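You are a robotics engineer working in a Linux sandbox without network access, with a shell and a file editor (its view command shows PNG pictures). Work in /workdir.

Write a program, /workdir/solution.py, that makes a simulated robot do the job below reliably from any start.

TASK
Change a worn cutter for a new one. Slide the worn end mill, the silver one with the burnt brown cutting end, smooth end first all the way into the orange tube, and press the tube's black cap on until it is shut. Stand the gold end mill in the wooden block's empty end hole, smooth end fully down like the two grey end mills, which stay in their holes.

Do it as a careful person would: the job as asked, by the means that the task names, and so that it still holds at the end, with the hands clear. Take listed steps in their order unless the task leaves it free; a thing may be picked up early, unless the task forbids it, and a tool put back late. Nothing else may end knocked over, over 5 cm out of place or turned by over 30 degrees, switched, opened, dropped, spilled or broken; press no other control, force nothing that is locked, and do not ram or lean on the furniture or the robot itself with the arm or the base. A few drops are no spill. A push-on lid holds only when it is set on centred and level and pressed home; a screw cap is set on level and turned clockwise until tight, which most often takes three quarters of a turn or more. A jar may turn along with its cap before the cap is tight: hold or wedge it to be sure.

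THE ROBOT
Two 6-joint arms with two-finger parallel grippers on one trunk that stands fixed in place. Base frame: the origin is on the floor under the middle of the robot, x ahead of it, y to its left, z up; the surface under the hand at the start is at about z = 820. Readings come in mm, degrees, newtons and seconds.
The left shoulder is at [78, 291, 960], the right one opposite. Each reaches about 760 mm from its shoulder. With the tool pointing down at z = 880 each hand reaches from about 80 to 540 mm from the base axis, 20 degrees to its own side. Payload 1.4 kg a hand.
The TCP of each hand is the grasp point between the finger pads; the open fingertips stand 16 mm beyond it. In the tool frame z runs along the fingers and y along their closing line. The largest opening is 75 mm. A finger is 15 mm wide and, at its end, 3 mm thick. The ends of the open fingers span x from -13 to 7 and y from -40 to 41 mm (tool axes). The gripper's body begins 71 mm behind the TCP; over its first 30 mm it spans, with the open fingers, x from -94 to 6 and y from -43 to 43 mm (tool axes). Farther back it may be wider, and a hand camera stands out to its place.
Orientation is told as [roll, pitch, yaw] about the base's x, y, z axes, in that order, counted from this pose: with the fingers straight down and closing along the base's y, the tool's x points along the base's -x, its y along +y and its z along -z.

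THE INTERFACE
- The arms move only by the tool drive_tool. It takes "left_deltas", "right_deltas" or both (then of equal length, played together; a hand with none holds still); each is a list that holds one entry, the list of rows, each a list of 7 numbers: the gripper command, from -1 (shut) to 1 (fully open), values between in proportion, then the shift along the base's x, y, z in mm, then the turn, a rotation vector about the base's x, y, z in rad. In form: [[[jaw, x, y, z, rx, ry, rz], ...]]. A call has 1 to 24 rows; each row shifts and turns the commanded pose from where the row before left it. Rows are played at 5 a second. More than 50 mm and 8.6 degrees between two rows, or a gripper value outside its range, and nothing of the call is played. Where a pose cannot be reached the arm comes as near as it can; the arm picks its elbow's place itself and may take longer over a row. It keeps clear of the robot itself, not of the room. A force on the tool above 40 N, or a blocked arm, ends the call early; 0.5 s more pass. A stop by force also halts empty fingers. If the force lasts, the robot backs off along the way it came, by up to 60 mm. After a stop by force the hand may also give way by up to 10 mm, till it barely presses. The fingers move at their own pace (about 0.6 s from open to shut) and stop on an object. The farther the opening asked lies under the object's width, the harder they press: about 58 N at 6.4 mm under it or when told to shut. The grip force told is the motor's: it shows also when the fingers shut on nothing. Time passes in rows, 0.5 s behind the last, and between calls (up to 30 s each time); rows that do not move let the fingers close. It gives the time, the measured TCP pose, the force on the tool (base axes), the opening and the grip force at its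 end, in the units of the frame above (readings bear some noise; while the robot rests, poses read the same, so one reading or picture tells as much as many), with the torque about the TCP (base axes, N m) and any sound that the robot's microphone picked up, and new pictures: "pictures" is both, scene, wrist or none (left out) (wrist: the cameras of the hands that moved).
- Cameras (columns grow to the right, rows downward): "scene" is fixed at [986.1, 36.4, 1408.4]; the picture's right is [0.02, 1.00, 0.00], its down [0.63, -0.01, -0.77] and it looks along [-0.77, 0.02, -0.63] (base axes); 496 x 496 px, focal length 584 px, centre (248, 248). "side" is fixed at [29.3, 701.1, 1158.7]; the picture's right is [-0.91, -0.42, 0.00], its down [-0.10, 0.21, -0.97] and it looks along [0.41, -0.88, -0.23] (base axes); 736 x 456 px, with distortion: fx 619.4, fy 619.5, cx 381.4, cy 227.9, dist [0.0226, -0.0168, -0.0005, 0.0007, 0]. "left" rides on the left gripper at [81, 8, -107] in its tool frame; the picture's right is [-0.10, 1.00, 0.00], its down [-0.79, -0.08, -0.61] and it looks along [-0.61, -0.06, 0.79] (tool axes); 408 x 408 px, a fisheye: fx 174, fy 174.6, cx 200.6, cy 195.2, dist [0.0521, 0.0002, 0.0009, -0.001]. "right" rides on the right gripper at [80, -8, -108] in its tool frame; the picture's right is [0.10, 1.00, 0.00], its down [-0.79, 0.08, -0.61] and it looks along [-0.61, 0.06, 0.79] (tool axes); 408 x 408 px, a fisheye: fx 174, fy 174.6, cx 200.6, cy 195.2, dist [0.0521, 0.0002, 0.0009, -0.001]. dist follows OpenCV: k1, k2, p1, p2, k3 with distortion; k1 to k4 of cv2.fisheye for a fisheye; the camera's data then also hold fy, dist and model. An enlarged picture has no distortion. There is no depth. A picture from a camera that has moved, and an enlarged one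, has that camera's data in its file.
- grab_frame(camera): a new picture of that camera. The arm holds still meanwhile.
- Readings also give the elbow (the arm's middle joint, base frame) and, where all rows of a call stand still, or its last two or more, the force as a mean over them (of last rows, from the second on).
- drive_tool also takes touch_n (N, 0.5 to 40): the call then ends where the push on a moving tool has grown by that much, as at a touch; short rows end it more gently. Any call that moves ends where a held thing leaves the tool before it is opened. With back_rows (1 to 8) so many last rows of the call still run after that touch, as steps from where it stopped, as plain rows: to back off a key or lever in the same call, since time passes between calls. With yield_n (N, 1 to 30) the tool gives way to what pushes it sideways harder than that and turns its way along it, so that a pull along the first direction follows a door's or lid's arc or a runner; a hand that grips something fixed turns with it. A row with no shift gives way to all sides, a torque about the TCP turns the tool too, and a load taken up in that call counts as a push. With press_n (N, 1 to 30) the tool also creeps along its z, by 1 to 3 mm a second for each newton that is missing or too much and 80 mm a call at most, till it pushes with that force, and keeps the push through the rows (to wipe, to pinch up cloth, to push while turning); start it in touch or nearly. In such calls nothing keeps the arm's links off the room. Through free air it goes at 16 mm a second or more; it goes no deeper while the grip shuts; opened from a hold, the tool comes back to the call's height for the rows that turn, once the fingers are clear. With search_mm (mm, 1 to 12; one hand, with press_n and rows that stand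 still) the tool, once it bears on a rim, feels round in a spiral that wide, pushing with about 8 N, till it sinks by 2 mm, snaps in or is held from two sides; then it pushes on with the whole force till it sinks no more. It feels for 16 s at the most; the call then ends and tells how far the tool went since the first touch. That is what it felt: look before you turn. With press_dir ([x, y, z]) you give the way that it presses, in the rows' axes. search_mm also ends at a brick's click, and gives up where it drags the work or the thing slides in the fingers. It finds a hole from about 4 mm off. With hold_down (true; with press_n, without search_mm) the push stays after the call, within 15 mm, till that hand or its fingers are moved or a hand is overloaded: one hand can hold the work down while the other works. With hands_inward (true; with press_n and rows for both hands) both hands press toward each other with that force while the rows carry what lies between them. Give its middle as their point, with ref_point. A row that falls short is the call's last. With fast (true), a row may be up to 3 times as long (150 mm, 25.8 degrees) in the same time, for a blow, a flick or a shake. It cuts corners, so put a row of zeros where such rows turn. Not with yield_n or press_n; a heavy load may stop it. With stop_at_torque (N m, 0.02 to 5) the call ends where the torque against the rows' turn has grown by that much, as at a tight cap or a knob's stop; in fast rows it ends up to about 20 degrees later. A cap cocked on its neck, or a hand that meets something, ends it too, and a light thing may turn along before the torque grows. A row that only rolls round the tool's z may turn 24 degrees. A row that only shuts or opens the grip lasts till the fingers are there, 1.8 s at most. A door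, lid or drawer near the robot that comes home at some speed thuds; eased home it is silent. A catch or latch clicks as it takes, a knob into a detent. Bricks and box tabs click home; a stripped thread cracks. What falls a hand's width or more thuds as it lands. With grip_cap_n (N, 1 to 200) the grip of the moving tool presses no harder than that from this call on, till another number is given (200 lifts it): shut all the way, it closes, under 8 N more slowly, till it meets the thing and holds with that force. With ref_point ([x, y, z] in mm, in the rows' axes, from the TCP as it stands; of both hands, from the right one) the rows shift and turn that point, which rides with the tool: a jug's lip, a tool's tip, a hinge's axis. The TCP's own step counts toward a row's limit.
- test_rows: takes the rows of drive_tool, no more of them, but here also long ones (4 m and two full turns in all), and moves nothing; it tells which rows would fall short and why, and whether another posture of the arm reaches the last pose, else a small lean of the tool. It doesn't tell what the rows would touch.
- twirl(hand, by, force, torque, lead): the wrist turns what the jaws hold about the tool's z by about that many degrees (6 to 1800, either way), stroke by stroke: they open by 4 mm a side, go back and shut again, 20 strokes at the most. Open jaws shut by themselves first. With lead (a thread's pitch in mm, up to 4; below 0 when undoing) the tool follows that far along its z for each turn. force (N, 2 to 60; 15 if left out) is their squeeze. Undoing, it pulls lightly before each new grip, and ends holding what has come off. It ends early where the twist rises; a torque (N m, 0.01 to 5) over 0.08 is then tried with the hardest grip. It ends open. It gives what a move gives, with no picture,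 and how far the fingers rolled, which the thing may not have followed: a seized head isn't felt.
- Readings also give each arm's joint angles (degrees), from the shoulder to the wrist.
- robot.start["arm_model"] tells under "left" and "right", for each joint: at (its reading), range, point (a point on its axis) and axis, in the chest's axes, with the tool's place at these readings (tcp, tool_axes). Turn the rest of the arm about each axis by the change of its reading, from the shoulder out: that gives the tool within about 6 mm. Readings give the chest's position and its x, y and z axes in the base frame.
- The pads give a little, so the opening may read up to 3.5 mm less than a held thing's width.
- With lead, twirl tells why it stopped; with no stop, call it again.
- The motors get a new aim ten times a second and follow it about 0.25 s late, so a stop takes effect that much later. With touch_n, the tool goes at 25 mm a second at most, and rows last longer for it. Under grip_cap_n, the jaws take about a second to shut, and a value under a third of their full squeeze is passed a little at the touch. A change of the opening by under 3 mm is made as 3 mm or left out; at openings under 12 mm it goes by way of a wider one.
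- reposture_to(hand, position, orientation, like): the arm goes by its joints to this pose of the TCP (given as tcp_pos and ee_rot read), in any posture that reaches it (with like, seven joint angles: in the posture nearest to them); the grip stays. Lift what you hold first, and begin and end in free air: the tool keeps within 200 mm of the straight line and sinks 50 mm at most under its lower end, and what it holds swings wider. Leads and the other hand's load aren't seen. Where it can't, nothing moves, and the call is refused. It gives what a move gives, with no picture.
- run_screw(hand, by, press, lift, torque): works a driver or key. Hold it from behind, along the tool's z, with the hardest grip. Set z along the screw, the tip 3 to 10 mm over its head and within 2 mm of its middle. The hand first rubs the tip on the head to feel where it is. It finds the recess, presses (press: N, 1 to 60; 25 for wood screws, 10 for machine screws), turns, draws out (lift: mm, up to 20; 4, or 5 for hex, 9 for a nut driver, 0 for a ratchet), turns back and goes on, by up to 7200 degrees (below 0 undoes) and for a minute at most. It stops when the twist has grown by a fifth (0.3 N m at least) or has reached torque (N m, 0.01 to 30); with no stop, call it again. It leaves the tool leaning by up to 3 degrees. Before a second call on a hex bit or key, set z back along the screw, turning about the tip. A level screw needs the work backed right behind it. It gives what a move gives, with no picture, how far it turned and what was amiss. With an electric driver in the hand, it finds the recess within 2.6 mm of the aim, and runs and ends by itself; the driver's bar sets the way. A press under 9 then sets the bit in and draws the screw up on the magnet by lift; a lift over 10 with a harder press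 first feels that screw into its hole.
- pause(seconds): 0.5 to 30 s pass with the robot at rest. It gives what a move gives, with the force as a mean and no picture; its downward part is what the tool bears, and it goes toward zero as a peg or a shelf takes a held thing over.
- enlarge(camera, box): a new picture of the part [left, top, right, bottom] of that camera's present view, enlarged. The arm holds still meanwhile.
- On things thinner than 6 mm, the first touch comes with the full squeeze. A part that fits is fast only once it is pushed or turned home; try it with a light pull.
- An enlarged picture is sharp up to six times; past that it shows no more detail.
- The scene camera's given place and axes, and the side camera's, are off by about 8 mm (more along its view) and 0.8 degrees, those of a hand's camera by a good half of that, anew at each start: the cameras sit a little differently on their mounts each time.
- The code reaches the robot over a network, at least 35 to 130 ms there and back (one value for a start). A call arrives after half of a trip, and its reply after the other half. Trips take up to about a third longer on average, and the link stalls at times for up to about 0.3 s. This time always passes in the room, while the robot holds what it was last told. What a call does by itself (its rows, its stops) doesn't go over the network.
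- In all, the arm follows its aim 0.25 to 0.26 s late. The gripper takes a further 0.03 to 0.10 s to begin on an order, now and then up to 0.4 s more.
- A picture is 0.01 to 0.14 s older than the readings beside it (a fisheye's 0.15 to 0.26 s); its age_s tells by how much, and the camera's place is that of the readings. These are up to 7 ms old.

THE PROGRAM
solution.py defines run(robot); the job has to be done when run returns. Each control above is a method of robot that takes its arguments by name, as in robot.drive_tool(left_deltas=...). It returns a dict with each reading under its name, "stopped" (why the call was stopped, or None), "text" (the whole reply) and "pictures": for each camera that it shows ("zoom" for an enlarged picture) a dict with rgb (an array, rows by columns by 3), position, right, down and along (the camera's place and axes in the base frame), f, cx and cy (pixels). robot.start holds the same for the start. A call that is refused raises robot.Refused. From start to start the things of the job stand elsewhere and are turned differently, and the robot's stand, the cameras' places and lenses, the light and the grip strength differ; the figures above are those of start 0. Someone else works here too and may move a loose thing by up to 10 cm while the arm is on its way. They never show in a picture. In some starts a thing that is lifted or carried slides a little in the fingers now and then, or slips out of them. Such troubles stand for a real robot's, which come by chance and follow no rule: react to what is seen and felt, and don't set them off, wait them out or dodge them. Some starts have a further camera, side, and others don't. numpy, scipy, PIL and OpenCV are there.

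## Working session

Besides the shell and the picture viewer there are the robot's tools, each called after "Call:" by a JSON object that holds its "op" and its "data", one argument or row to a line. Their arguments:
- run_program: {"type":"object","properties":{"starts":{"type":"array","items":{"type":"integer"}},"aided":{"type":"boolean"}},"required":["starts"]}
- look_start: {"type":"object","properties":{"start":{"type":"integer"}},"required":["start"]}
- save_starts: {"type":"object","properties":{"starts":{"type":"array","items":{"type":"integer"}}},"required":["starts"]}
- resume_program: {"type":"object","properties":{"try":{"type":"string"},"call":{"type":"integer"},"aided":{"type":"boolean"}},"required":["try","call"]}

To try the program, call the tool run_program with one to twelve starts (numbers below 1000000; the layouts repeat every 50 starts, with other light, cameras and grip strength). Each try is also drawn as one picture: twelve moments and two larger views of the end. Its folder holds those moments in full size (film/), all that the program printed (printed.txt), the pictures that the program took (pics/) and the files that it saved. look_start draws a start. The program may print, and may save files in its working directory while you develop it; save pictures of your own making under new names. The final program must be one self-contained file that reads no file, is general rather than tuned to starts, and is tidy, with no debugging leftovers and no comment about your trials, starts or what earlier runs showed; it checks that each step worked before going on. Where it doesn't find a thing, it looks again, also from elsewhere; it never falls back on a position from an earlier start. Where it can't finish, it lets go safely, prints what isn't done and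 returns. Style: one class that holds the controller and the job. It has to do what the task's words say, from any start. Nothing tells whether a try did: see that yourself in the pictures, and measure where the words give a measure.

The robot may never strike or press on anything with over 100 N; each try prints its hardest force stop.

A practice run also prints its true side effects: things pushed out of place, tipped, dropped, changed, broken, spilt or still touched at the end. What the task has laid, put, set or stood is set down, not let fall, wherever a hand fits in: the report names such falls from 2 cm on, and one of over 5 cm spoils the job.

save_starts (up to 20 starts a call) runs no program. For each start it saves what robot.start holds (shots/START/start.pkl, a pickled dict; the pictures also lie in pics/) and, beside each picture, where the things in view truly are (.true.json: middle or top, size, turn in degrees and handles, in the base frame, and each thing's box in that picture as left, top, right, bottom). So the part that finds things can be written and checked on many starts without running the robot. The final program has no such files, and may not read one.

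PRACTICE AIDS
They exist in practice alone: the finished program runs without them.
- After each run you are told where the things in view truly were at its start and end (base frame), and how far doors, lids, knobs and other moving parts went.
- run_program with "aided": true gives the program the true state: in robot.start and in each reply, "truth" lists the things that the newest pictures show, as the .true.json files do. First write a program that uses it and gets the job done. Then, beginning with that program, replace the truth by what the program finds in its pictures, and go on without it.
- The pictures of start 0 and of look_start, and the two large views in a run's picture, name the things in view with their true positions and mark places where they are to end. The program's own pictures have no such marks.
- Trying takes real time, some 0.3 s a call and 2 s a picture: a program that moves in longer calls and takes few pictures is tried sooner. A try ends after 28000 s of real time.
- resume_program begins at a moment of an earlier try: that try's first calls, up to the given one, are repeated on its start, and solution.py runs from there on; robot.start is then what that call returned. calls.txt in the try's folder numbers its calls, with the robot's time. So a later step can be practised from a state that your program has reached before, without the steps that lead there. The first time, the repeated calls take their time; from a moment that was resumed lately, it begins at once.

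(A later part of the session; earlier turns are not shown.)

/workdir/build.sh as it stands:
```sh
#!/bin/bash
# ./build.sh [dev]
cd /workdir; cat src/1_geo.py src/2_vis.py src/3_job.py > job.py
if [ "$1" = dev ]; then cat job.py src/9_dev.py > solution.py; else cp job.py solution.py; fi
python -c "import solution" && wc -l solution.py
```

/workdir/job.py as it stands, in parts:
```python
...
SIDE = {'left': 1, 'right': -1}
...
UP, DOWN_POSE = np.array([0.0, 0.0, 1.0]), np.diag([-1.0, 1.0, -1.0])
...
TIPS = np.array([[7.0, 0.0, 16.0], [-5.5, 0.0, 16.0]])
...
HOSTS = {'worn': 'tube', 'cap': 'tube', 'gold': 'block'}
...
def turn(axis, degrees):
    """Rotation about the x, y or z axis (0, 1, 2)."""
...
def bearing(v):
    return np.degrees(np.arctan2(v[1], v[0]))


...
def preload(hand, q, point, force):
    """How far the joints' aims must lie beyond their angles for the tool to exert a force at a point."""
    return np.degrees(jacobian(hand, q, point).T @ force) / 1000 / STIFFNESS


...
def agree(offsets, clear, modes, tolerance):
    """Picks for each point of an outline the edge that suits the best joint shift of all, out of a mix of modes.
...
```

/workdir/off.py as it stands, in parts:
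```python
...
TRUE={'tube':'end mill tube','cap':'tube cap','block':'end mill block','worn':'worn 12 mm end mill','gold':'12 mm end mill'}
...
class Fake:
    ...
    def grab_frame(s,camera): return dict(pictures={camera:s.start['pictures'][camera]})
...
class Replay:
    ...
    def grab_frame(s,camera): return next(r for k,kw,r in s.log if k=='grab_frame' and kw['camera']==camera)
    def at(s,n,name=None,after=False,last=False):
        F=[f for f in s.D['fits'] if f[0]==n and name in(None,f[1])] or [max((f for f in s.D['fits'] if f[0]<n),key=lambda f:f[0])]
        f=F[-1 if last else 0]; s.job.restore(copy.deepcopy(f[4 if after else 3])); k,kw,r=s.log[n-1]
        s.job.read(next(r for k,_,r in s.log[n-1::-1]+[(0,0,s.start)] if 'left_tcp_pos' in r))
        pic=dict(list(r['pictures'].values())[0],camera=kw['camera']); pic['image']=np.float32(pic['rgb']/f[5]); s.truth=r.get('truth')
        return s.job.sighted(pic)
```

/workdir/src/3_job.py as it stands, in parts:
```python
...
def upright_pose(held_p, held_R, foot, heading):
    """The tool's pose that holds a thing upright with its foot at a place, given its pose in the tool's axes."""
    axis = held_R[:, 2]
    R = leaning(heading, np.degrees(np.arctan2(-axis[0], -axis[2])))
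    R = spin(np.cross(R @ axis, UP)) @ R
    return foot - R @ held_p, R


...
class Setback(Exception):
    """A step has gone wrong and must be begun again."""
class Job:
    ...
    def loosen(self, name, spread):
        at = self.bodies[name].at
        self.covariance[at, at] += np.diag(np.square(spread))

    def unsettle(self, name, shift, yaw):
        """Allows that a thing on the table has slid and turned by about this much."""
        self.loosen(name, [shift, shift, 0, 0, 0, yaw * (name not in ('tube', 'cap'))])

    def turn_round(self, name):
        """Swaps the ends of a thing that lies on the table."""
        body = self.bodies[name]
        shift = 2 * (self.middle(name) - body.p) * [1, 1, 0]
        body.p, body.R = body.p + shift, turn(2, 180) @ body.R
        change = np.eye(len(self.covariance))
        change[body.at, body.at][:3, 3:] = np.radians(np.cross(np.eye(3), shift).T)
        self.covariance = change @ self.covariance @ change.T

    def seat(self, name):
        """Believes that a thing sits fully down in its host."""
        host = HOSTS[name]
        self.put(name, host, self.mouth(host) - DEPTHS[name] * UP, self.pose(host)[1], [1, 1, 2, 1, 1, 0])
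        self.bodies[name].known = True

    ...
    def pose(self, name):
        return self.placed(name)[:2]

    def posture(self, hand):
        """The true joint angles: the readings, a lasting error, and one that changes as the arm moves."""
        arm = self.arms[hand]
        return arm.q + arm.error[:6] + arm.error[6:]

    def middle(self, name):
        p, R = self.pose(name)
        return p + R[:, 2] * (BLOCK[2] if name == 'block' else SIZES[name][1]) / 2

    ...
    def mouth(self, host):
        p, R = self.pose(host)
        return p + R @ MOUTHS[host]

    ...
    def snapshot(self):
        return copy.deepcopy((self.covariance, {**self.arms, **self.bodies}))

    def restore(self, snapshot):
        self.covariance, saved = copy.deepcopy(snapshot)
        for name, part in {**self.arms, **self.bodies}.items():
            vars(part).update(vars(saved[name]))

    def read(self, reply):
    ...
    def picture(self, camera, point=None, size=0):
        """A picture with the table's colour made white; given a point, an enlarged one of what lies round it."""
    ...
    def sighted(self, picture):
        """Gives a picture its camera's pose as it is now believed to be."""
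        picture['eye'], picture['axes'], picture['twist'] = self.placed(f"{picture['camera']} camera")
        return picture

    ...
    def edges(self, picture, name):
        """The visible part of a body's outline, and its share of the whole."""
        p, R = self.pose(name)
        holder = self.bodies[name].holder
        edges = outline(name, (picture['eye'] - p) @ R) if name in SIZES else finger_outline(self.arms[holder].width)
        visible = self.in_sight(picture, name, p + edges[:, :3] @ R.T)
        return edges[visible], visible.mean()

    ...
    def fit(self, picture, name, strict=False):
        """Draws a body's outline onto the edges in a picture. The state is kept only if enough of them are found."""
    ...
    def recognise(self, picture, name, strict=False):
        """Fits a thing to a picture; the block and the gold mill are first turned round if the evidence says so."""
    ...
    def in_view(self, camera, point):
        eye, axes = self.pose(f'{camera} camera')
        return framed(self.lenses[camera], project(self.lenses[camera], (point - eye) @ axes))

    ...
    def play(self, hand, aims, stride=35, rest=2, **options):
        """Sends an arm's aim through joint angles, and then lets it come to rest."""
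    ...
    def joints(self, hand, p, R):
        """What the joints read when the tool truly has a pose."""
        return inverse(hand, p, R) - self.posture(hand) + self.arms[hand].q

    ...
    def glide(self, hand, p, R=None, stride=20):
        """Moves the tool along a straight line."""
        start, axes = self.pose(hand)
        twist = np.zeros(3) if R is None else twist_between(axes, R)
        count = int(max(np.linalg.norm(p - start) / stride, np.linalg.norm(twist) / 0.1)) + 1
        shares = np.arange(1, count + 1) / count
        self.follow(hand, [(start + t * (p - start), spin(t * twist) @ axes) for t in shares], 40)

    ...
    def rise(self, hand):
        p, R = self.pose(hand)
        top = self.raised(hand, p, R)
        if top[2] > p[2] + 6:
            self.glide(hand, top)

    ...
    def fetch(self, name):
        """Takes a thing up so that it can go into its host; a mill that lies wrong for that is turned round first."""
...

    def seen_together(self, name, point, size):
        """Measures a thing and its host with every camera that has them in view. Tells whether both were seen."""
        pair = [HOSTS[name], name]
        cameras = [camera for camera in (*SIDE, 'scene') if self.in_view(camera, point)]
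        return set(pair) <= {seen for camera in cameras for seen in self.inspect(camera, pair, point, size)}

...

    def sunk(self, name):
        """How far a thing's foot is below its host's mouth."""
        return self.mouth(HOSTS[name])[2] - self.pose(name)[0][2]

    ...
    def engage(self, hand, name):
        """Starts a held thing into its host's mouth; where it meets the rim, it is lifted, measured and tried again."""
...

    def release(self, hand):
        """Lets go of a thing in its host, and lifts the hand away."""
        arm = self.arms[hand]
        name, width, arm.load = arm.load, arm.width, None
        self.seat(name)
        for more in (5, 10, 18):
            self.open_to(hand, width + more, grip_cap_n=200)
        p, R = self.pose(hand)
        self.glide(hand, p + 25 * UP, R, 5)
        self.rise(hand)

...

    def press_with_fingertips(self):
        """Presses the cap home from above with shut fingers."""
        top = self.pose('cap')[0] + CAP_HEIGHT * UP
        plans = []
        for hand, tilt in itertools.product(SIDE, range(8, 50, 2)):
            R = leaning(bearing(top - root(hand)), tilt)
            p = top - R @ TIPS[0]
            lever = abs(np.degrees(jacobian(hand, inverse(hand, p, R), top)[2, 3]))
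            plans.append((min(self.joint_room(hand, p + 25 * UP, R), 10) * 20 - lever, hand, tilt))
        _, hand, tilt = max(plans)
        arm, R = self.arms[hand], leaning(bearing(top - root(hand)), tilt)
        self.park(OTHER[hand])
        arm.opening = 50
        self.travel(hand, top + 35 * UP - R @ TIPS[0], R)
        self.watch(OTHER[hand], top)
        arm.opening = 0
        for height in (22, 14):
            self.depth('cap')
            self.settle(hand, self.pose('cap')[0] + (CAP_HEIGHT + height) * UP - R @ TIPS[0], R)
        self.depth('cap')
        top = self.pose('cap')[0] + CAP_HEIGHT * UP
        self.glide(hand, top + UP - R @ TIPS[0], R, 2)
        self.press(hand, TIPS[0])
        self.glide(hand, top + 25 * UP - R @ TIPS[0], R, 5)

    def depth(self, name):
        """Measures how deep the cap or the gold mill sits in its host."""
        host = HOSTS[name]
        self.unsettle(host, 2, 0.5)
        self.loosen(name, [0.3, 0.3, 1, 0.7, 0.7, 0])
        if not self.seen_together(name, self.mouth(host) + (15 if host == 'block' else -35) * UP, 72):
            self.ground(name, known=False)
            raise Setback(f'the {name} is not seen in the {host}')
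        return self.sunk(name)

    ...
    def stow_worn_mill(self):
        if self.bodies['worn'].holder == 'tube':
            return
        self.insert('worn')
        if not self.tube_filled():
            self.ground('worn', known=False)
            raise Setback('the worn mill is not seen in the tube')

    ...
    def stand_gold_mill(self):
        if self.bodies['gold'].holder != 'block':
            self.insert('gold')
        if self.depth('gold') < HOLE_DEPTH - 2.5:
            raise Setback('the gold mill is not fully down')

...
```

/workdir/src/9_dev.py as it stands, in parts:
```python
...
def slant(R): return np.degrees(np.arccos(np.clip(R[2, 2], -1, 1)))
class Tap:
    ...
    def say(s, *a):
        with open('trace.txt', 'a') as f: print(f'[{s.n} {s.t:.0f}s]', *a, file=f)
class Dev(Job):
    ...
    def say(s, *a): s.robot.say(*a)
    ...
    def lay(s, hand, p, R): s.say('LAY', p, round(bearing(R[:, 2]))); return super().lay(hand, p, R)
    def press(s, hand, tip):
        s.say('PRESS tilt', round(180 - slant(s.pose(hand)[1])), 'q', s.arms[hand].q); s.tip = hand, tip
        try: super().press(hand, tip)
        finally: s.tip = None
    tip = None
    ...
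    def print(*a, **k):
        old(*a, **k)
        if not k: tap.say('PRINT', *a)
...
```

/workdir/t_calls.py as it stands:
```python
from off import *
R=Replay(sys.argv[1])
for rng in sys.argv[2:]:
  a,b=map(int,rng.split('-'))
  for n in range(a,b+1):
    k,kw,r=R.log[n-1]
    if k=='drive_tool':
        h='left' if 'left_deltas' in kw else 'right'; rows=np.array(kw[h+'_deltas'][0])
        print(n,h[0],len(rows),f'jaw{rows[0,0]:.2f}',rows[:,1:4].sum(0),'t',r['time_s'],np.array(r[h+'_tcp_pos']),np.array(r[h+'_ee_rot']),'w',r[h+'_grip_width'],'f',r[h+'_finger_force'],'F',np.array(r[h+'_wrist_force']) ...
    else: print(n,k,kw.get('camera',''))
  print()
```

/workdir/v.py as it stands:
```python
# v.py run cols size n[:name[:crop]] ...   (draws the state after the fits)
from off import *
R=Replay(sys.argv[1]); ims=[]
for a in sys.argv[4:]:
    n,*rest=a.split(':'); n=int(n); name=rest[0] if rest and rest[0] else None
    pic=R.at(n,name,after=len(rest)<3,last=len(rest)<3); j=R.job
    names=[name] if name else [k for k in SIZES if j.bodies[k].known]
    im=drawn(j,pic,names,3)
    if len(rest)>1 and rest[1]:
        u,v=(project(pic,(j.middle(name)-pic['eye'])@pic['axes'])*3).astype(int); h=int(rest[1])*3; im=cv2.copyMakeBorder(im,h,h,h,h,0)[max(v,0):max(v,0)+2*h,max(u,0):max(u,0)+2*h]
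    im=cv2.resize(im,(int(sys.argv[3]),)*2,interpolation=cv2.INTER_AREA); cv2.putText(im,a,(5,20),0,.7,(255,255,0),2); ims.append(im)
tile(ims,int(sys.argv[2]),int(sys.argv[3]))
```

```bash
cd /workdir && export OMP_NUM_THREADS=1 && cat > t_rel.py <<'E'
from off import *
for d in sorted(sum([glob.glob(f'runs/{a}*') for a in sys.argv[1:]],[])):
    if not glob.glob(d+'/trace.txt'): continue
    T=open(d+'/trace.txt').read(); m=re.findall(r"\[(\d+) \d+s\] DIP worn True",T)
    if not m: continue
    R=Replay(d[5:]); n=int(m[-1])
    def tr(rng,name):
        for k in rng:
            for t in R.log[k][2].get('truth',[]) if R.log[k][2].get('pictures') else []:
                if t['name']==TRUE[name]: return t
    a,b=tr(range(n,0,-1),'tube'),tr(range(n,len(R.log)),'tube')
    k=next(k for k in range(n,len(R.log)) if R.log[k][1].get('grip_cap_n')==200); h='left' if 'left_deltas' in R.log[k][1] else 'right'
    P=[np.array(R.log[i][2][h+'_tcp_pos']) for i in (k-1,k,k+1)]
    if a and b: print(d[5:],'moved',np.array(b['centre'])-a['centre'],'turn',b.get('turn',0)-a.get('turn',0),h[0],'call',k,'tilt',R.log[k][2][h+'_ee_rot'][1],'spring',P[1]-P[0],P[2]-P[1])
E
python t_rel.py 02[2-6]
```

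```text
023_start0 moved [0. 0. 0.] turn 0 r call 105 tilt -57.8 spring [2.4 1.8 3.3] [0.9 0.6 0.8]
023_start22 moved [0. 0. 0.] turn 0 l call 103 tilt -63.1 spring [ 1.8 -1.   2.5] [ 1.7 -0.7  2.3]
023_start9 moved [0. 0. 0.] turn 0 l call 98 tilt -58.5 spring [ 1.6 -1.2  1.8] [0.1 0.2 0. ]
024_start20 moved [0. 0. 0.] turn 0 r call 110 tilt -68.4 spring [2.  2.2 4.6] [0.1 0.  0. ]
024_start9 moved [0. 0. 0.] turn 0 l call 100 tilt -59.3 spring [ 3.4 -1.5  3.7] [-0.2 -0.3 -0.1]
025_start11 moved [0. 0. 0.] turn 0 l call 103 tilt -55.0 spring [-0.1  0.  -0.6] [0.  0.  0.1]
025_start17 moved [0. 0. 0.] turn 0 r call 80 tilt -70.0 spring [0.4 0.8 1.2] [0.4 0.  0.5]
025_start18 moved [0. 0. 0.] turn 0 l call 122 tilt -72.9 spring [ 2.2 -1.6  5.5] [ 0.8 -0.3  1.3]
025_start23 moved [0. 0. 0.] turn 0 l call 107 tilt -60.7 spring [ 2.8 -2.   3.7] [ 0.7 -0.8  1.7]
025_start25 moved [0. 0. 0.] turn 0 l call 102 tilt -69.4 spring [ 1.6 -0.5  2.5] [ 2.1 -1.9  5.1]
025_start4 moved [0. 0. 0.] turn 0 l call 176 tilt -67.0 spring [ 3.  -2.3  5.6] [-0.1 -0.5  0.5]
025_start5 moved [ 0. 10.  0.] turn 0 l call 106 tilt -61.4 spring [ 0.4 -0.2  0.5] [ 1.3 -1.2  2.4]
025_start6 moved [0. 0. 0.] turn 0 l call 99 tilt -56.4 spring [0.3 0.  0. ] [ 1.8 -1.   2.3]
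026_start1 moved [ 0. -2.  0.] turn 0 r call 136 tilt -62.4 spring [3.5 1.3 4.8] [0.6 0.4 0.9]
026_start11 moved [0. 0. 0.] turn 0 r call 152 tilt -51.0 spring [1.  0.9 1.1] [ 0.2 -0.3  0.1]
026_start13 moved [0. 0. 0.] turn 0 l call 184 tilt -73.0 spring [ 2.1 -2.   5.1] [-0.1 -0.2  0.1]
026_start14 moved [0. 0. 0.] turn 0 r call 120 tilt -68.1 spring [2.2 1.3 3.6] [1.  1.5 2.7]
026_start17 moved [0. 0. 0.] turn 0 r call 141 tilt -61.2 spring [3.4 2.9 5.1] [ 0.7 -0.3  0.4]
026_start18 moved [0. 0. 0.] turn 0 l call 161 tilt -71.4 spring [ 2.  -1.6  4.7] [-0.1 -0.2  0. ]
026_start19 moved [0. 0. 0.] turn 0 l call 103 tilt -63.2 spring [ 2.3 -2.1  3.4] [ 0.1 -0.7  0.8]
026_start21 moved [ 62. -53. -34.] turn 0 l call 103 tilt -70.1 spring [ 1.7 -1.5  3.2] [ 1.4 -1.7  4. ]
026_start23 moved [0. 0. 0.] turn 0 l call 301 tilt -60.3 spring [ 3.3 -2.8  4.6] [ 0.9 -0.8  1.1]
026_start26 moved [0. 0. 0.] turn 0 l call 120 tilt -59.2 spring [ 3.6 -1.9  4.5] [-0.3 -0.5  0. ]
026_start4 moved [0. 0. 0.] turn 0 l call 101 tilt -61.5 spring [ 2.1 -1.8  3.6] [ 0.9 -1.2  1.3]
026_start5 moved [0. 0. 0.] turn 0 l call 105 tilt -61.9 spring [ 1.8 -1.9  3.1] [ 1.7 -1.7  3.1]
```

```bash
cd /workdir && cat > solution.py <<'E'
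def run(robot):
    for cap in (8,5,3,2,1,1,1):
        r=robot.drive_tool(left_deltas=[[[-1,0,0,0,0,0,0]]*10],grip_cap_n=cap)
        p=robot.grab_frame(camera='right')
        print(cap,r['left_tcp_pos'],r['left_grip_width'],r['left_finger_force'],[(t['centre'],t.get('tilt')) for t in p['truth'] if t['name'] in('worn 12 mm end mill','end mill tube')],r['stopped'])
E
```

```text
(no output)
```

Call:
{"op": "resume_program", "data": {
  "try": "026_start21",
  "call": 103,
  "aided": true
}}

```text
start 21: the program ran to its end; ended at 200 s after 14 calls; force stops 0; side effects: worn mill is still touched; tube is still touched; picture: runs/031_start21/film.png
truly, at the start (base frame, mm): worn 12 mm end mill middle [444.0, 100.0, 826.0], turned -90.0 degrees; tube top [434.0, -65.0, 824.0], turned 51.0 degrees; end mill tube middle [434.0, -65.0, 866.0], turned 51.0 degrees; 12 mm end mill middle [559.0, 150.0, 826.0], turned -90.0 degrees; fourth block hole top [720.0, 63.0, 828.0], turned -90.0 degrees; tube cap middle [460.0, 10.0, 829.0], turned -90.0 degrees; tool holder middle [462.0, 503.0, 1087.0], turned -90.0 degrees; tool holder middle [549.0, 511.0, 1082.0], turned -90.0 degrees
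truly, at the end (base frame, mm): worn 12 mm end mill middle [433.0, -65.0, 886.0], turned 61.0 degrees; tube top [434.0, -65.0, 824.0], turned 51.0 degrees; end mill tube middle [434.0, -65.0, 866.0], turned 51.0 degrees; 12 mm end mill middle [559.0, 150.0, 826.0], turned -90.0 degrees; fourth block hole top [720.0, 63.0, 828.0], turned -90.0 degrees; tube cap middle [460.0, 10.0, 829.0], turned -90.0 degrees; collet middle [726.0, -140.0, 844.0], turned -90.0 degrees; 12 mm end mill middle [720.0, 101.0, 869.0], turned -50.0 degrees; collet middle [726.0, -192.0, 844.0], turned -90.0 degrees; end mill block middle [720.0, 120.0, 838.0], turned -90.0 degrees; collet middle [726.0, -244.0, 844.0], turned -90.0 degrees; collet tray middle [750.0, -190.0, 829.0], turned -88.0 degrees; collet middle [776.0, -140.0, 844.0], turned -90.0 degrees; 12 mm end mill middle [720.0, 177.0, 869.0], turned -90.0 degrees
8 [420.1, -53.7, 925.0] 11.5 9.2 [([432.0, -64.0, 886.0], 0), ([434.0, -65.0, 866.0], 0)] None
5 [420.1, -53.7, 925.0] 11.5 8.9 [([432.0, -64.0, 886.0], 0), ([434.0, -65.0, 866.0], 0)] None
3 [420.4, -54.1, 924.9] 11.5 5.7 [([433.0, -65.0, 886.0], 0), ([434.0, -65.0, 866.0], 0)] None
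2 [420.4, -54.1, 924.9] 11.5 6.3 [([433.0, -65.0, 886.0], 0), ([434.0, -65.0, 866.0], 0)] None
1 [419.9, -54.4, 925.1] 11.5 5.6 [([433.0, -65.0, 886.0], 0), ([434.0, -65.0, 866.0], 0)] None
1 [419.8, -54.5, 925.0] 11.5 5.9 [([433.0, -65.0, 886.0], 0), ([434.0, -65.0, 866.0], 0)] None
1 [421.0, -53.3, 925.2] 11.5 5.8 [([433.0, -65.0, 886.0], 0), ([434.0, -65.0, 866.0], 0)] None
```

```bash
cd /workdir && export OMP_NUM_THREADS=1 && cat > t_rel2.py <<'E'
from off import *
for d in sorted(sum([glob.glob(f'runs/{a}*') for a in sys.argv[1:]],[])):
    if not glob.glob(d+'/trace.txt'): continue
    T=open(d+'/trace.txt').read(); m=re.findall(r"\[(\d+) \d+s\] DIP worn True",T)
    if not m: continue
    R=Replay(d[5:]); n=int(m[-1])
    k=next(k for k in range(n,len(R.log)) if R.log[k][1].get('grip_cap_n')==200); h='left' if 'left_deltas' in R.log[k][1] else 'right'
    f=max((f for f in R.D['fits'] if f[0]<n),key=lambda f:f[0]); R.at(f[0],after=True,last=True); j=R.job
    tw=next(t for i in range(f[0]-1,0,-1) for t in (R.log[i][2].get('truth') or []) if t['name']==TRUE['worn'])
    dz=j.middle('worn')[2]-tw['centre'][2]
    j.read(R.log[k-1][2]); p,A=j.pose(h); tips=p+TIPS@A.T-j.mouth('tube'); foot,B=j.pose('worn')
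    print(d[5:],'corner',(tips[0]@turn(2,bearing(A[:,2]))).round(1),'sunk',round(j.sunk('worn'),1),'bel-true z',round(dz,1),'foot',((foot-j.mouth('tube'))@turn(2,bearing(A[:,2])))[:2],'slant',round(np.degrees(np.arccos(B[2,2])),1),'Fz',R.log[k-1][2][h+'_wrist_force'][2])
E
python t_rel2.py 02[3-6]
```

```text
023_start0 corner [-3.7  0.8  3.4] sunk 63.4 bel-true z -0.8 foot [-0.5  0.8] slant 0.1 Fz 0.6
023_start22 corner [-4.  -0.   2.7] sunk 64.9 bel-true z -0.5 foot [-1.3  0.1] slant 0.3 Fz 0.5
023_start9 corner [-3.3 -1.3  1.3] sunk 66.1 bel-true z -0.4 foot [-0.8 -1.6] slant 0.4 Fz 1.1
024_start20 corner [-0.2 -1.1  2.1] sunk 66.2 bel-true z -0.5 foot [-0.3 -1. ] slant 0.2 Fz 1.5
024_start9 corner [-2.  -0.3  1.8] sunk 66.3 bel-true z -0.2 foot [-0.2 -0.5] slant 0.2 Fz 1.0
025_start11 corner [-2.1 -0.1  2. ] sunk 65.3 bel-true z -0.3 foot [0.5 0.2] slant 0.1 Fz -1.2
025_start17 corner [-1.2  0.   3.9] sunk 63.2 bel-true z -0.6 foot [ 0.3 -0.1] slant 0.0 Fz -0.4
025_start18 corner [-1.1 -0.1  3.7] sunk 65.6 bel-true z -0.3 foot [ 0.8 -0.2] slant 0.2 Fz 1.3
025_start23 corner [-2.7  0.6  2.8] sunk 64.3 bel-true z -0.7 foot [-0.7  0.6] slant 0.2 Fz 0.8
025_start25 corner [-2.   0.6  2.5] sunk 68.5 bel-true z -0.3 foot [-1.5 -0. ] slant 0.3 Fz 2.1
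025_start4 corner [-1.5  0.4  3.6] sunk 62.9 bel-true z 0.1 foot [0.1 0.1] slant 0.1 Fz 1.4
025_start5 corner [-1.7 -0.3  3.3] sunk 62.5 bel-true z -0.4 foot [ 1.3 -0.3] slant 0.2 Fz 0.6
025_start6 corner [-3.2 -0.3  2.4] sunk 63.6 bel-true z -0.1 foot [ 0.3 -0.2] slant 0.1 Fz 0.7
026_start1 corner [-3.8  0.2  2.4] sunk 62.1 bel-true z -0.2 foot [-1.2  0.4] slant 0.3 Fz 0.6
026_start11 corner [-3.9  0.4  0.9] sunk 67.8 bel-true z -0.7 foot [-1.4  0.6] slant 0.3 Fz 0.8
026_start13 corner [ 1.7 -0.3  3.5] sunk 63.8 bel-true z -0.3 foot [ 1.2 -0.7] slant 0.3 Fz 1.8
026_start14 corner [-4.1 -0.6  1.8] sunk 65.8 bel-true z -0.9 foot [-1.7 -0.7] slant 0.4 Fz 2.0
026_start17 corner [-4.8  0.9  2.6] sunk 62.3 bel-true z -0.2 foot [-1.1  1.3] slant 0.5 Fz 1.2
026_start18 corner [0.  0.3 1.7] sunk 66.4 bel-true z -0.5 foot [0.4 0. ] slant 0.3 Fz 0.8
026_start19 corner [-2.7  0.5  2.2] sunk 64.6 bel-true z -0.6 foot [0.2 0.8] slant 0.2 Fz 1.9
026_start21 corner [-0.6 -0.3  1.5] sunk 66.7 bel-true z -0.2 foot [-1.2 -0.4] slant 0.4 Fz 1.2
026_start23 corner [-2.6  0.5  3.2] sunk 62.4 bel-true z -0.6 foot [-0.9  0.3] slant 0.3 Fz 1.4
026_start26 corner [-2.2  0.6  2.2] sunk 65.7 bel-true z -0.4 foot [0.8 0.4] slant 0.2 Fz 1.1
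026_start4 corner [-2.9 -0.4  2.9] sunk 63.9 bel-true z -0.2 foot [-0.6 -0.3] slant 0.3 Fz 1.4
026_start5 corner [-2.9 -0.   3.2] sunk 62.9 bel-true z 0.1 foot [-0.6 -0.3] slant 0.2 Fz 1.1
```

```bash
cd /workdir && export OMP_NUM_THREADS=1 && python - <<'E'
s=open('src/3_job.py').read()
a=s.index("    def release(self, hand):"); b=s.index("    def press_with_fingertips")
new='''    def release(self, hand, widenings=(5, 10, 18)):
        """Lets go of a thing in its host, and lifts the hand away."""
        arm = self.arms[hand]
        name, width, arm.load = arm.load, arm.width, None
        self.seat(name)
        for more in widenings:
            self.open_to(hand, width + more, grip_cap_n=200)
        p, R = self.pose(hand)
        self.glide(hand, p + 25 * UP, R, 5)
        self.rise(hand)

    def insert(self, name):
        """Fetches a mill and lowers it smooth end first into its host, as far as the fingers can go. Gives the hand."""
        hand, held, host = self.fetch(name), self.bodies[name], HOSTS[name]
        self.engage(hand, name)
        heading = bearing(self.pose(hand)[1][:, 1]) - 90
        for _ in range(3):
            p, R = self.pose(hand)
            room = p[2] + (TIPS @ R[2]).min() - self.mouth(host)[2] - 2
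            depth = min(DEPTHS[name], self.sunk(name) + room)
            if self.sunk(name) > depth - 1.5:
                break
            self.glide(hand, *upright_pose(held.p, held.R, self.mouth(host) - depth * UP, heading), 4)
        if self.sunk(name) < 0.6 * DEPTHS[name]:
            raise Setback(f'the {name} sticks in the {host}')
        return hand

    def push(self, hand, tip, forces):
        """Pushes straight down with a point of the tool, with one force after another, unless the cap snaps shut.

        Gives the aim at which the push would end."""
        arm, (p, R) = self.arms[hand], self.pose(hand)
        start, across = p + R @ tip, np.zeros(3)
        for force in forces:
            p, axes = self.pose(hand)
            now = p + axes @ tip
            drift = (now - start) * [1, 1, 0]
            if self.snapped or np.linalg.norm(drift) > 12:
                break
            across -= 0.06 * drift
            q = self.joints(hand, now - drift - R @ tip, R)
            self.play(hand, [q + arm.sag + preload(hand, self.posture(hand), now, across - force * UP)], rest=1)
        return self.joints(hand, np.append(start[:2], now[2]) - R @ tip, R) + arm.sag

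    def press(self, hand, tip):
        """Presses the cap home with a point of the tool, and eases off again."""
        at_rest = self.push(hand, tip, (1, 2, 3, *range(4, 28, 2)))
        self.play(hand, np.linspace(self.arms[hand].aim, at_rest, 7)[1:])

'''
s=s[:a]+new+s[b:]
s=s.replace('''        self.insert('worn')
''','''        hand = self.insert('worn')
        # The mill's last drop would rock the light tube, so the fingers' ends hold its rim down meanwhile.
        self.push(hand, TIPS[0], (0, 0.7, 1.5))
        self.release(hand, widenings=[5])
''')
s=s.replace("            self.insert('gold')\n","            self.release(self.insert('gold'))\n")
open('src/3_job.py','w').write(s)
s=open('src/9_dev.py').read()
a=s.index("    def press(s, hand, tip):"); b=s.index("    tip = None")
s=s[:a]+'''    def push(s, hand, tip, forces):
        s.say('PRESS tilt', round(180 - slant(s.pose(hand)[1])), 'q', s.arms[hand].q); s.tip = hand, tip
        try: return super().push(hand, tip, forces)
        finally: s.tip = None; s.peek(hand)
    def peek(s, hand):
        if s.bodies['cap'].holder is None and s.in_view(OTHER[hand], s.mouth('tube')):
            s.picture(OTHER[hand], s.mouth('tube') - 20 * UP, 50); s.say('PEEK', [(t['centre'], t.get('tilt')) for t in s.robot.truth or [] if t['name'] in (TRUE['tube'], TRUE['worn'])])
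    def open_to(s, hand, *a, **k):
        r = super().open_to(hand, *a, **k)
        if s.bodies['worn'].holder == 'tube' and 10 < s.arms[hand].opening < 20: s.peek(hand)
        return r
'''+s[b:]
open('src/9_dev.py','w').write(s)
E
grep -E "MEASURE|DIP|trim|PRINT|PICK" runs/026_start23/trace.txt | sed -n 1,42p | cut -c1-130
```

```text
[37 70s] PICK worn l 78 180 34 e5.5
[63 121s] PICK worn l 80 0 -20 e15.1
[74 145s] PRINT Setback: the fingers have lost the worn.
[81 159s] PICK worn l 80 0 -20 e15.1
[106 204s]  MEASURE landing [-2.34, 0.23] h 15.5 slant 2.2 held [71.  -0.  39.8] [-0.945, -0.0, -0.328] False
[123 232s]  MEASURE landing [-2.23, -0.36] h 18.6 slant 1.8 held [69.2  0.1 40.1] [-0.952, -0.001, -0.306] True
[127 236s]  MEASURE landing [-0.59, 0.14] h 9.6 slant 1.2 held [69.4  0.1 40.1] [-0.953, -0.001, -0.303] True
[135 245s] DIP worn False [ 2.4 -2.7  0.3]
[140 250s]  MEASURE landing [0.21, 0.69] h 8.4 slant 1.1 held [68.9  0.1 40.1] [-0.953, -0.0, -0.304] True
[148 258s] DIP worn False [ 2.2 -1.4  0.9]
[154 267s]  MEASURE landing [0.81, 1.12] h 7.8 slant 1.3 held [68.7  0.1 40.3] [-0.95, -0.0, -0.311] True
[161 274s] DIP worn False [ 2.4 -0.6  1. ]
[166 279s]  MEASURE landing [0.08, 0.82] h 10.4 slant 1.4 held [68.8  0.1 40.3] [-0.95, 0.001, -0.312] True
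[175 289s] DIP worn False [ 1.7 -1.1  0.9]
[180 294s]  MEASURE landing [0.07, 0.64] h 10.3 slant 1.3 held [68.6  0.2 40.4] [-0.949, 0.001, -0.315] True
[189 303s] DIP worn False [ 3.4 -2.6  1. ]
[195 311s]  MEASURE landing [1.25, 0.08] h 9.3 slant 1.7 held [68.6  0.2 40.5] [-0.947, 0.001, -0.32] True
[196 315s]  trim 1 [-0.05, 0.35]
[199 315s]  MEASURE landing [-0.25, 0.15] h 7.4 slant 1.6 held [68.7  0.2 40.7] [-0.946, 0.001, -0.326] True
[206 323s] DIP worn False [ 0.1 -1.3  0.8]
[211 328s]  MEASURE landing [-1.34, 0.65] h 9.6 slant 1.5 held [68.7  0.2 40.8] [-0.944, 0.001, -0.331] True
[219 336s] DIP worn False [ 1.  -1.   0.9]
[224 342s]  MEASURE landing [-1.3, 1.04] h 9.2 slant 1.3 held [68.7  0.2 40.9] [-0.943, 0.001, -0.334] True
[226 348s]  trim 2 [0.16, -1.07]
[229 348s]  MEASURE landing [-0.08, -1.41] h 12.8 slant 2.5 held [68.5  0.2 41.1] [-0.94, 0.0, -0.34] True
[239 359s] DIP worn False [ 2.1 -2.   1.3]
[240 361s] PRINT Setback: the worn does not go into the tube.
[261 405s] PICK worn l 80 0 -30 e15.2
[287 450s]  MEASURE landing [0.61, -0.52] h 16.6 slant 2.4 held [62.2  0.1 51.6] [-0.857, -0.004, -0.516] True
[292 457s]  MEASURE landing [0.25, 0.01] h 9.8 slant 1.3 held [62.1  0.1 51.8] [-0.856, -0.005, -0.518] True
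[300 465s] DIP worn True [ 0.  -0.4 -5.3]
[312 489s] PICK cap r 0 75 36 e12.9
[339 538s]  MEASURE landing [0.29, 0.02] h 23.4 slant 2.3 held [ 6.4  0.  17.8] [-0.587, 0.0, -0.809] True
[343 542s]  MEASURE landing [-0.9, -1.53] h 9.5 slant 0.9 held [ 6.5 -0.  17.8] [-0.59, 0.002, -0.808] True
[345 549s]  trim 2 [0.13, 0.16]
[348 549s]  MEASURE landing [-0.05, 0.28] h 11.0 slant 1.3 held [ 6.5 -0.  17.8] [-0.59, 0.003, -0.807] True
[360 562s] DIP cap True [  0.2  -0.9 -12.3]
[376 578s] PICK gold l 42 180 34 e14.9
[401 626s] PICK gold r 75 0 -20 e12.3
[434 693s]  MEASURE landing [-1.16, 7.86] h 19.4 slant 2.2 held [68.4 -0.1 42.1] [-0.926, 0.002, -0.378] True
[440 705s]  MEASURE landing [1.93, 0.66] h 13.7 slant 1.0 held [68.5 -0.1 42.5] [-0.927, 0.002, -0.376] True
[452 744s]  trim 12 [0.19, -0.07]
```

```bash
cd /workdir && export OMP_NUM_THREADS=1 && grep -E "^\[(9[3-9]|10[0-9]|11[0-9]|12[0-7]) " runs/026_start23/trace.txt | grep -v glide | cut -c1-140; python t_calls.py 026_start23 128-135 | cut -c1-150; python v.py 026_start23 3 330 124 125 126
```

```text
[94 186s]  inspect left worn[ 6.6 -0.4  2.9]
[97 198s]  WATCH right [ 346.3 -160.9 1018.1]
[98 198s]  survey scene cap[10.  -2.1 -0. ] tube[ 9.  -2.2  0. ] block[11.1  2.8  0. ] gold[ 8.7  0.3 -0. ]
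[99 198s]  survey right cap[10.2 -0.4 -0. ] tube[ 9.5 -0.4  0. ] block[11.6  4.5  0. ] gold[ 9.2  1.9 -0. ]
[100 198s]  survey left block[11.5  4.5  0. ]
[101 198s]  inspect left worn[8.5 1.4 3.9]
[103 204s]   settle 1 err [-0.4 -0.6 -2.3] sag [0.0, 0.0, 0.0, 0.0, 0.0, 0.0]
[104 204s]   fit FAILED left worn 35 [0.44, 0.39]
[104 204s]  inspect left tube[ 9.5 -0.3  0. ]
[105 204s]   fit FAILED right worn 46 [0.27, 0.22]
[105 204s]  inspect right tube[8.9 0.1 0.1]
[106 204s]   fit FAILED scene worn 61 [0.24, 0.23]
[106 204s]  inspect scene tube[9.2 0.6 0. ]
[106 204s]  MEASURE landing [-2.34, 0.23] h 15.5 slant 2.2 held [71.  -0.  39.8] [-0.945, -0.0, -0.328] False
[113 222s]  WATCH right [ 345.5 -157.8 1018.9]
[114 222s]  survey scene cap[ 9.8 -0.5 -0. ] tube[9.2 0.5 0. ] block[10.9  4.4 -0. ] gold[ 8.7  1.7 -0. ]
[115 222s]  survey right cap[ 9.9  0.3 -0. ] tube[9.5 1.2 0. ] block[11.3  5.1  0. ] gold[ 8.8  2.5 -0. ]
[116 222s]   fit FAILED left block 74 [0.44, 0.22]
[116 222s]   fit FAILED left block 83 [0.31, 0.21]
[116 222s]   adopt left block False [681.3  75.1 838. ] -> [688.1  58.8 838. ] 58
[116 222s]   fit FAILED left block 83 [0.31, 0.21]
[116 222s]   adopt left block False [681.3  75.1 838. ] -> [688.5  58.8 838. ] 58
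[116 222s]  survey left 
[117 222s]  inspect left worn[9.5 4.1 1.6]
[120 232s]   settle 2 err [-0.3 -0.5 -1.1] sag [-0.09, -0.1, -0.04, -0.12, -0.18, 0.02]
[121 232s]  inspect left tube[9.6 1.1 0. ] worn[8.2 2.7 1.2]
[122 232s]   fit FAILED right worn 44 [0.24, 0.19]
[122 232s]  inspect right tube[9.3 1.3 0.1]
[123 232s]   fit FAILED scene worn 61 [0.28, 0.27]
[123 232s]  inspect scene tube[9.4 1.2 0.1]
[123 232s]  MEASURE landing [-2.23, -0.36] h 18.6 slant 1.8 held [69.2  0.1 40.1] [-0.952, -0.001, -0.306] True
[124 236s]   settle 1 err [-0.3  0.5 -0.3] sag [-0.09, -0.1, -0.04, -0.12, -0.18, 0.02]
[125 236s]  inspect left tube[9.5 1.2 0.1] worn[7.8 2.4 1.1]
[126 236s]   fit FAILED right worn 50 [0.17, 0.12]
[126 236s]  inspect right tube[9.4 1.4 0.1]
[127 236s]   fit FAILED scene worn 67 [0.26, 0.26]
[127 236s]  inspect scene tube[9.4 1.3 0.1]
[127 236s]  MEASURE landing [-0.59, 0.14] h 9.6 slant 1.2 held [69.4  0.1 40.1] [-0.953, -0.001, -0.303] True
128 l 2 jaw-1.00 [ 0.4 -0.3 -4.3] t 238.1 [392.3  21.7 999.7] [  9.1 -74.2 -49.1] w 10.8 f 59.1 F [-2.8  1.8 -0.1] 
129 l 2 jaw-1.00 [ 0.2 -0.1 -1.9] t 239.1 [392.6  21.5 996.2] [  8.6 -73.7 -48.6] w 10.8 f 59.2 F [ 0.  -0.3 -0.9] 
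130 l 2 jaw-1.00 [ 0.2 -0.1 -1.9] t 240.1 [392.6  21.1 994.4] [  8.7 -73.5 -48.7] w 10.8 f 59.0 F [-2.3  1.5 -0.6] 
131 l 2 jaw-1.00 [ 0.2 -0.1 -1.9] t 241.1 [393.1  21.2 991.6] [  8.4 -73.1 -48.4] w 10.8 f 59.6 F [-2.2  0.9 -1.4] 
132 l 2 jaw-1.00 [ 0.1 -0.1 -1.9] t 242.0 [392.9  20.4 991.4] [  8.5 -73.1 -48.6] w 10.8 f 59.0 F [-2.4  1.1 -2.2] 
133 l 2 jaw-1.00 [ 0.1 -0.1 -1.9] t 243.0 [393.4  20.  991.3] [  8.6 -73.3 -48.7] w 10.8 f 58.9 F [-2.2  2.2  0. ] 
134 l 2 jaw-1.00 [ 0.1 -0.1 -1.9] t 244.0 [394.   19.5 991.2] [  8.6 -73.4 -48.6] w 10.8 f 58.7 F [-2.3  1.6 -0.1] 
135 l 2 jaw-1.00 [ 0.1 -0.1 -1.9] t 244.9 [394.8  18.8 991. ] [  8.7 -73.6 -48.7] w 10.8 f 58.9 F [-1.8  1.3 -0.6] 
Traceback (most recent call last):
  File "/workdir/v.py", line 6, in <module>
    pic=R.at(n,name,after=len(rest)<3,last=len(rest)<3); j=R.job
  File "/workdir/off.py", line 43, in at
    pic=dict(list(r['pictures'].values())[0],camera=kw['camera']); pic['image']=np.float32(pic['rgb']/f[5]); s.truth=r.get('truth')
             ~~~~~~~~~~~~~~~~~~~~~~~~~~~~^^^
IndexError: list index out of range
```

View /workdir/a.png

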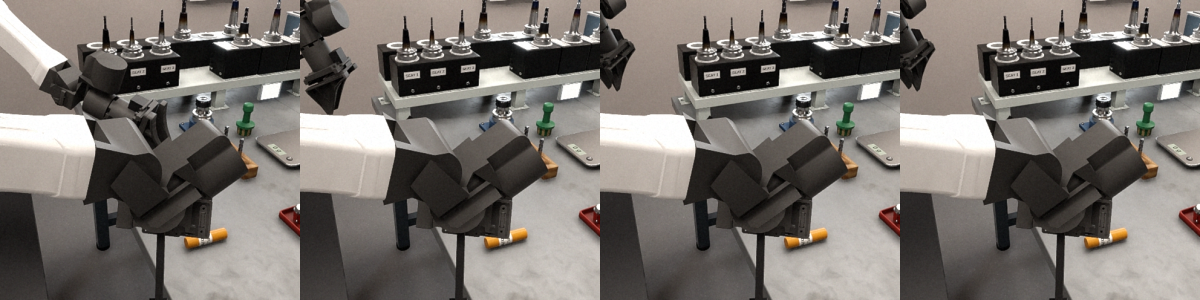

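```bash
cd /workdir && export OMP_NUM_THREADS=1 && python v.py 026_start23 3 330 101:worn 104:worn 105:worn 125:worn 126:worn 127:worn
```

```text
(no output)
```

View /workdir/a.png

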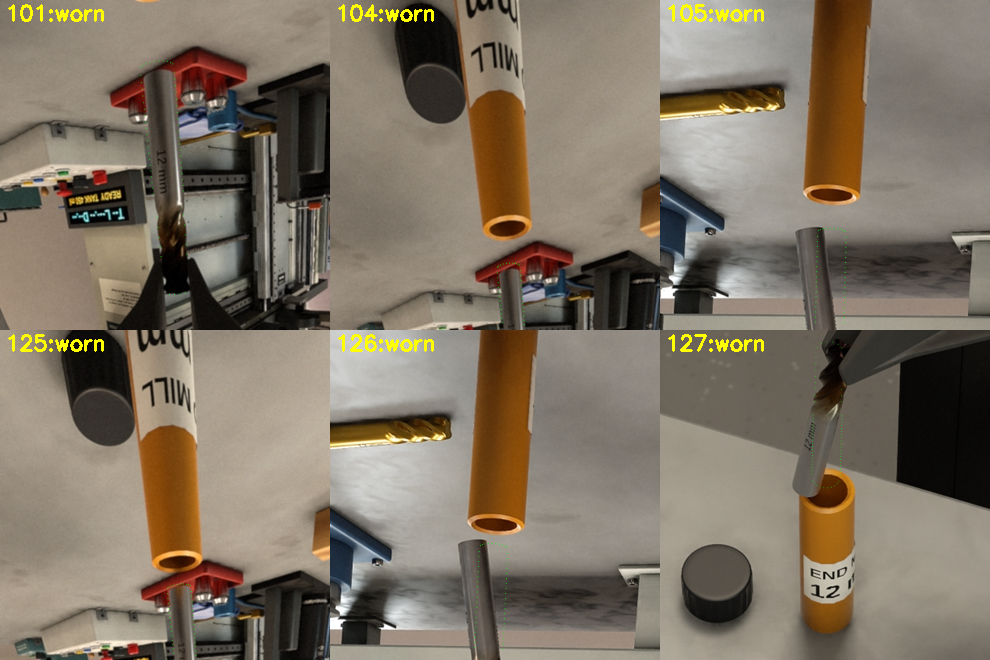

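```bash
cd /workdir && export OMP_NUM_THREADS=1 && python - <<'E'
s=open('src/3_job.py').read()
a=s.index("    def seen_together(self"); b=s.index("    def sunk(self")
new='''    def views(self, point, size):
        """Enlarged pictures of a place from all cameras that have it in view; that of a hand with a load comes last."""
        cameras = sorted((*SIDE, 'scene'), key=lambda camera: camera in SIDE and bool(self.arms[camera].load))
        return [self.picture(camera, point, size) for camera in cameras if self.in_view(camera, point)]

    def refit(self, name, pictures):
        """Measures how a held thing sits in the fingers. Tells whether any of the pictures showed it.

        If some of them miss it, it is taken to have slid, provided that more of them then agree."""
        start, tries = self.snapshot(), []
        due = sum(self.edges(self.sighted(picture), name)[1] > 0.3 for picture in pictures)
        for shift, angle in ((0.4, 0.5), (3, 10)):
            self.restore(start)
            self.allow_slide(name, shift, angle)
            tries.append((sum(self.fit(picture, name) for picture in pictures), self.snapshot()))
            if tries[0][0] >= max(due, 1):
                break
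        count, state = max(tries, key=lambda outcome: outcome[0])
        self.restore(state)
        return count > 0

    def measure(self, name):
        """Measures a held thing against its host. Tells whether both were seen."""
        host = HOSTS[name]
        self.unsettle(host, 0.3, 0.1)
        pictures = self.views(self.mouth(host) + (5 if name == 'gold' else -5) * UP, 52)
        return any([self.recognise(picture, host) for picture in pictures]) and self.refit(name, pictures)

    def measure_grip(self, hand, name):
        if not self.refit(name, [self.picture(hand, self.middle(name), 55)]):
            raise Setback(f'the {name} has shifted in the fingers')

'''
s=s[:a]+new+s[b:]
s=s.replace('''    def turn_round(self, name):''','''    def allow_slide(self, name, shift, angle):
        """Allows that a held thing has slid between the pads, and swung about their middle, by about this much."""
        held, closing = self.bodies[name], np.array([0.0, 1.0, 0.0])
        swing = angle * np.append(np.radians(np.cross(closing, held.p - [0, 0, 11])), closing)
        self.covariance[held.at, held.at] += np.outer(swing, swing)
        self.loosen(name, [shift, 0.05, shift, 0.1, 0.1, 0.1])

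    def turn_round(self, name):''')
s=s.replace('''        if not self.seen_together(name, self.mouth(host) + (15 if host == 'block' else -35) * UP, 72):
''','''        pictures = self.views(self.mouth(host) + (15 if host == 'block' else -35) * UP, 72)
        seen = {part for picture in pictures for part in (host, name) if self.recognise(picture, part)}
        if len(seen) < 2:
''')
open('src/3_job.py','w').write(s)
E
./build.sh dev; cat > t_refit.py <<'E'
from off import *
from multiprocessing import Pool
def one(d):
    T=open(d+'/trace.txt').read(); out=[]; R=None
    for n,rest in re.findall(r"\[(\d+) \d+s\]  MEASURE(.*)",T)[:9]:
        R=R or Replay(d[5:]); n=int(n); ns=[]
        while R.log[n-1][0]=='enlarge': ns.insert(0,n); n-=1
        ns=ns[-3:]
        pics=[R.at(k) for k in ns[::-1]][::-1]; j=R.job
        name=next(a.load for a in j.arms.values() if a.load); hand=j.bodies[name].holder
        pics.sort(key=lambda p:p['camera']==hand)
        for p in pics: j.recognise(p,HOSTS[name])
        log=[]; f=j.fit; j.fit=lambda p,nm,*a: log.append(f(p,nm,*a)) or log[-1]
        old=j.bodies[name].p.copy(); due=[round(j.edges(j.sighted(p),name)[1],1) for p in pics]; j.refit(name,pics); del j.fit
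        h=j.bodies[name]
        if len(log)>len(pics):
            tr={t['name']:t for k in ns for t in R.log[k-1][2].get('truth',[])if np.linalg.norm(np.array(t['centre'])-j.middle(name))<40 or t['name']==TRUE['tube']}
            out.append(f"{d[5:]} {ns[0]} {name} {[p['camera'][0] for p in pics]} {due} {''.join(str(int(x)) for x in log)} moved {h.p-old} slant {np.degrees(np.arccos(j.pose(name)[1][2,2])):.0f} true {tr.get(TRUE[name],{}).get('tilt')}")
    return out
with Pool(6) as P:
    for o in P.imap(one,sorted(sum([glob.glob(f'runs/{a}*') for a in sys.argv[1:]],[]))):
        for l in o: print(l)
E
nproc; timeout 550 python t_refit.py 026 025 | cut -c1-140 | head -60
```

```text
1655 solution.py
1multiprocessing.pool.RemoteTraceback: 
"""
Traceback (most recent call last):
  File "/workdir/t_refit.py", line 17, in one
    tr={t['name']:t for k in ns for t in R.log[k-1][2].get('truth',[])if np.linalg.norm(np.array(t['centre'])-j.middle(name))<40 or t['name']==TRUE['tube']}
                                                                                                 ~^^^^^^^^^^
KeyError: 'centre'
"""

The above exception was the direct cause of the following exception:

Traceback (most recent call last):
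  File "/workdir/t_refit.py", line 21, in <module>
    for o in P.imap(one,sorted(sum([glob.glob(f'runs/{a}*') for a in sys.argv[1:]],[]))):
             ~~~~~~^^^^^^^^^^^^^^^^^^^^^^^^^^^^^^^^^^^^^^^^^^^^^^^^^^^^^^^^^^^^^^^^^^^^^
KeyError: 'centre'
```

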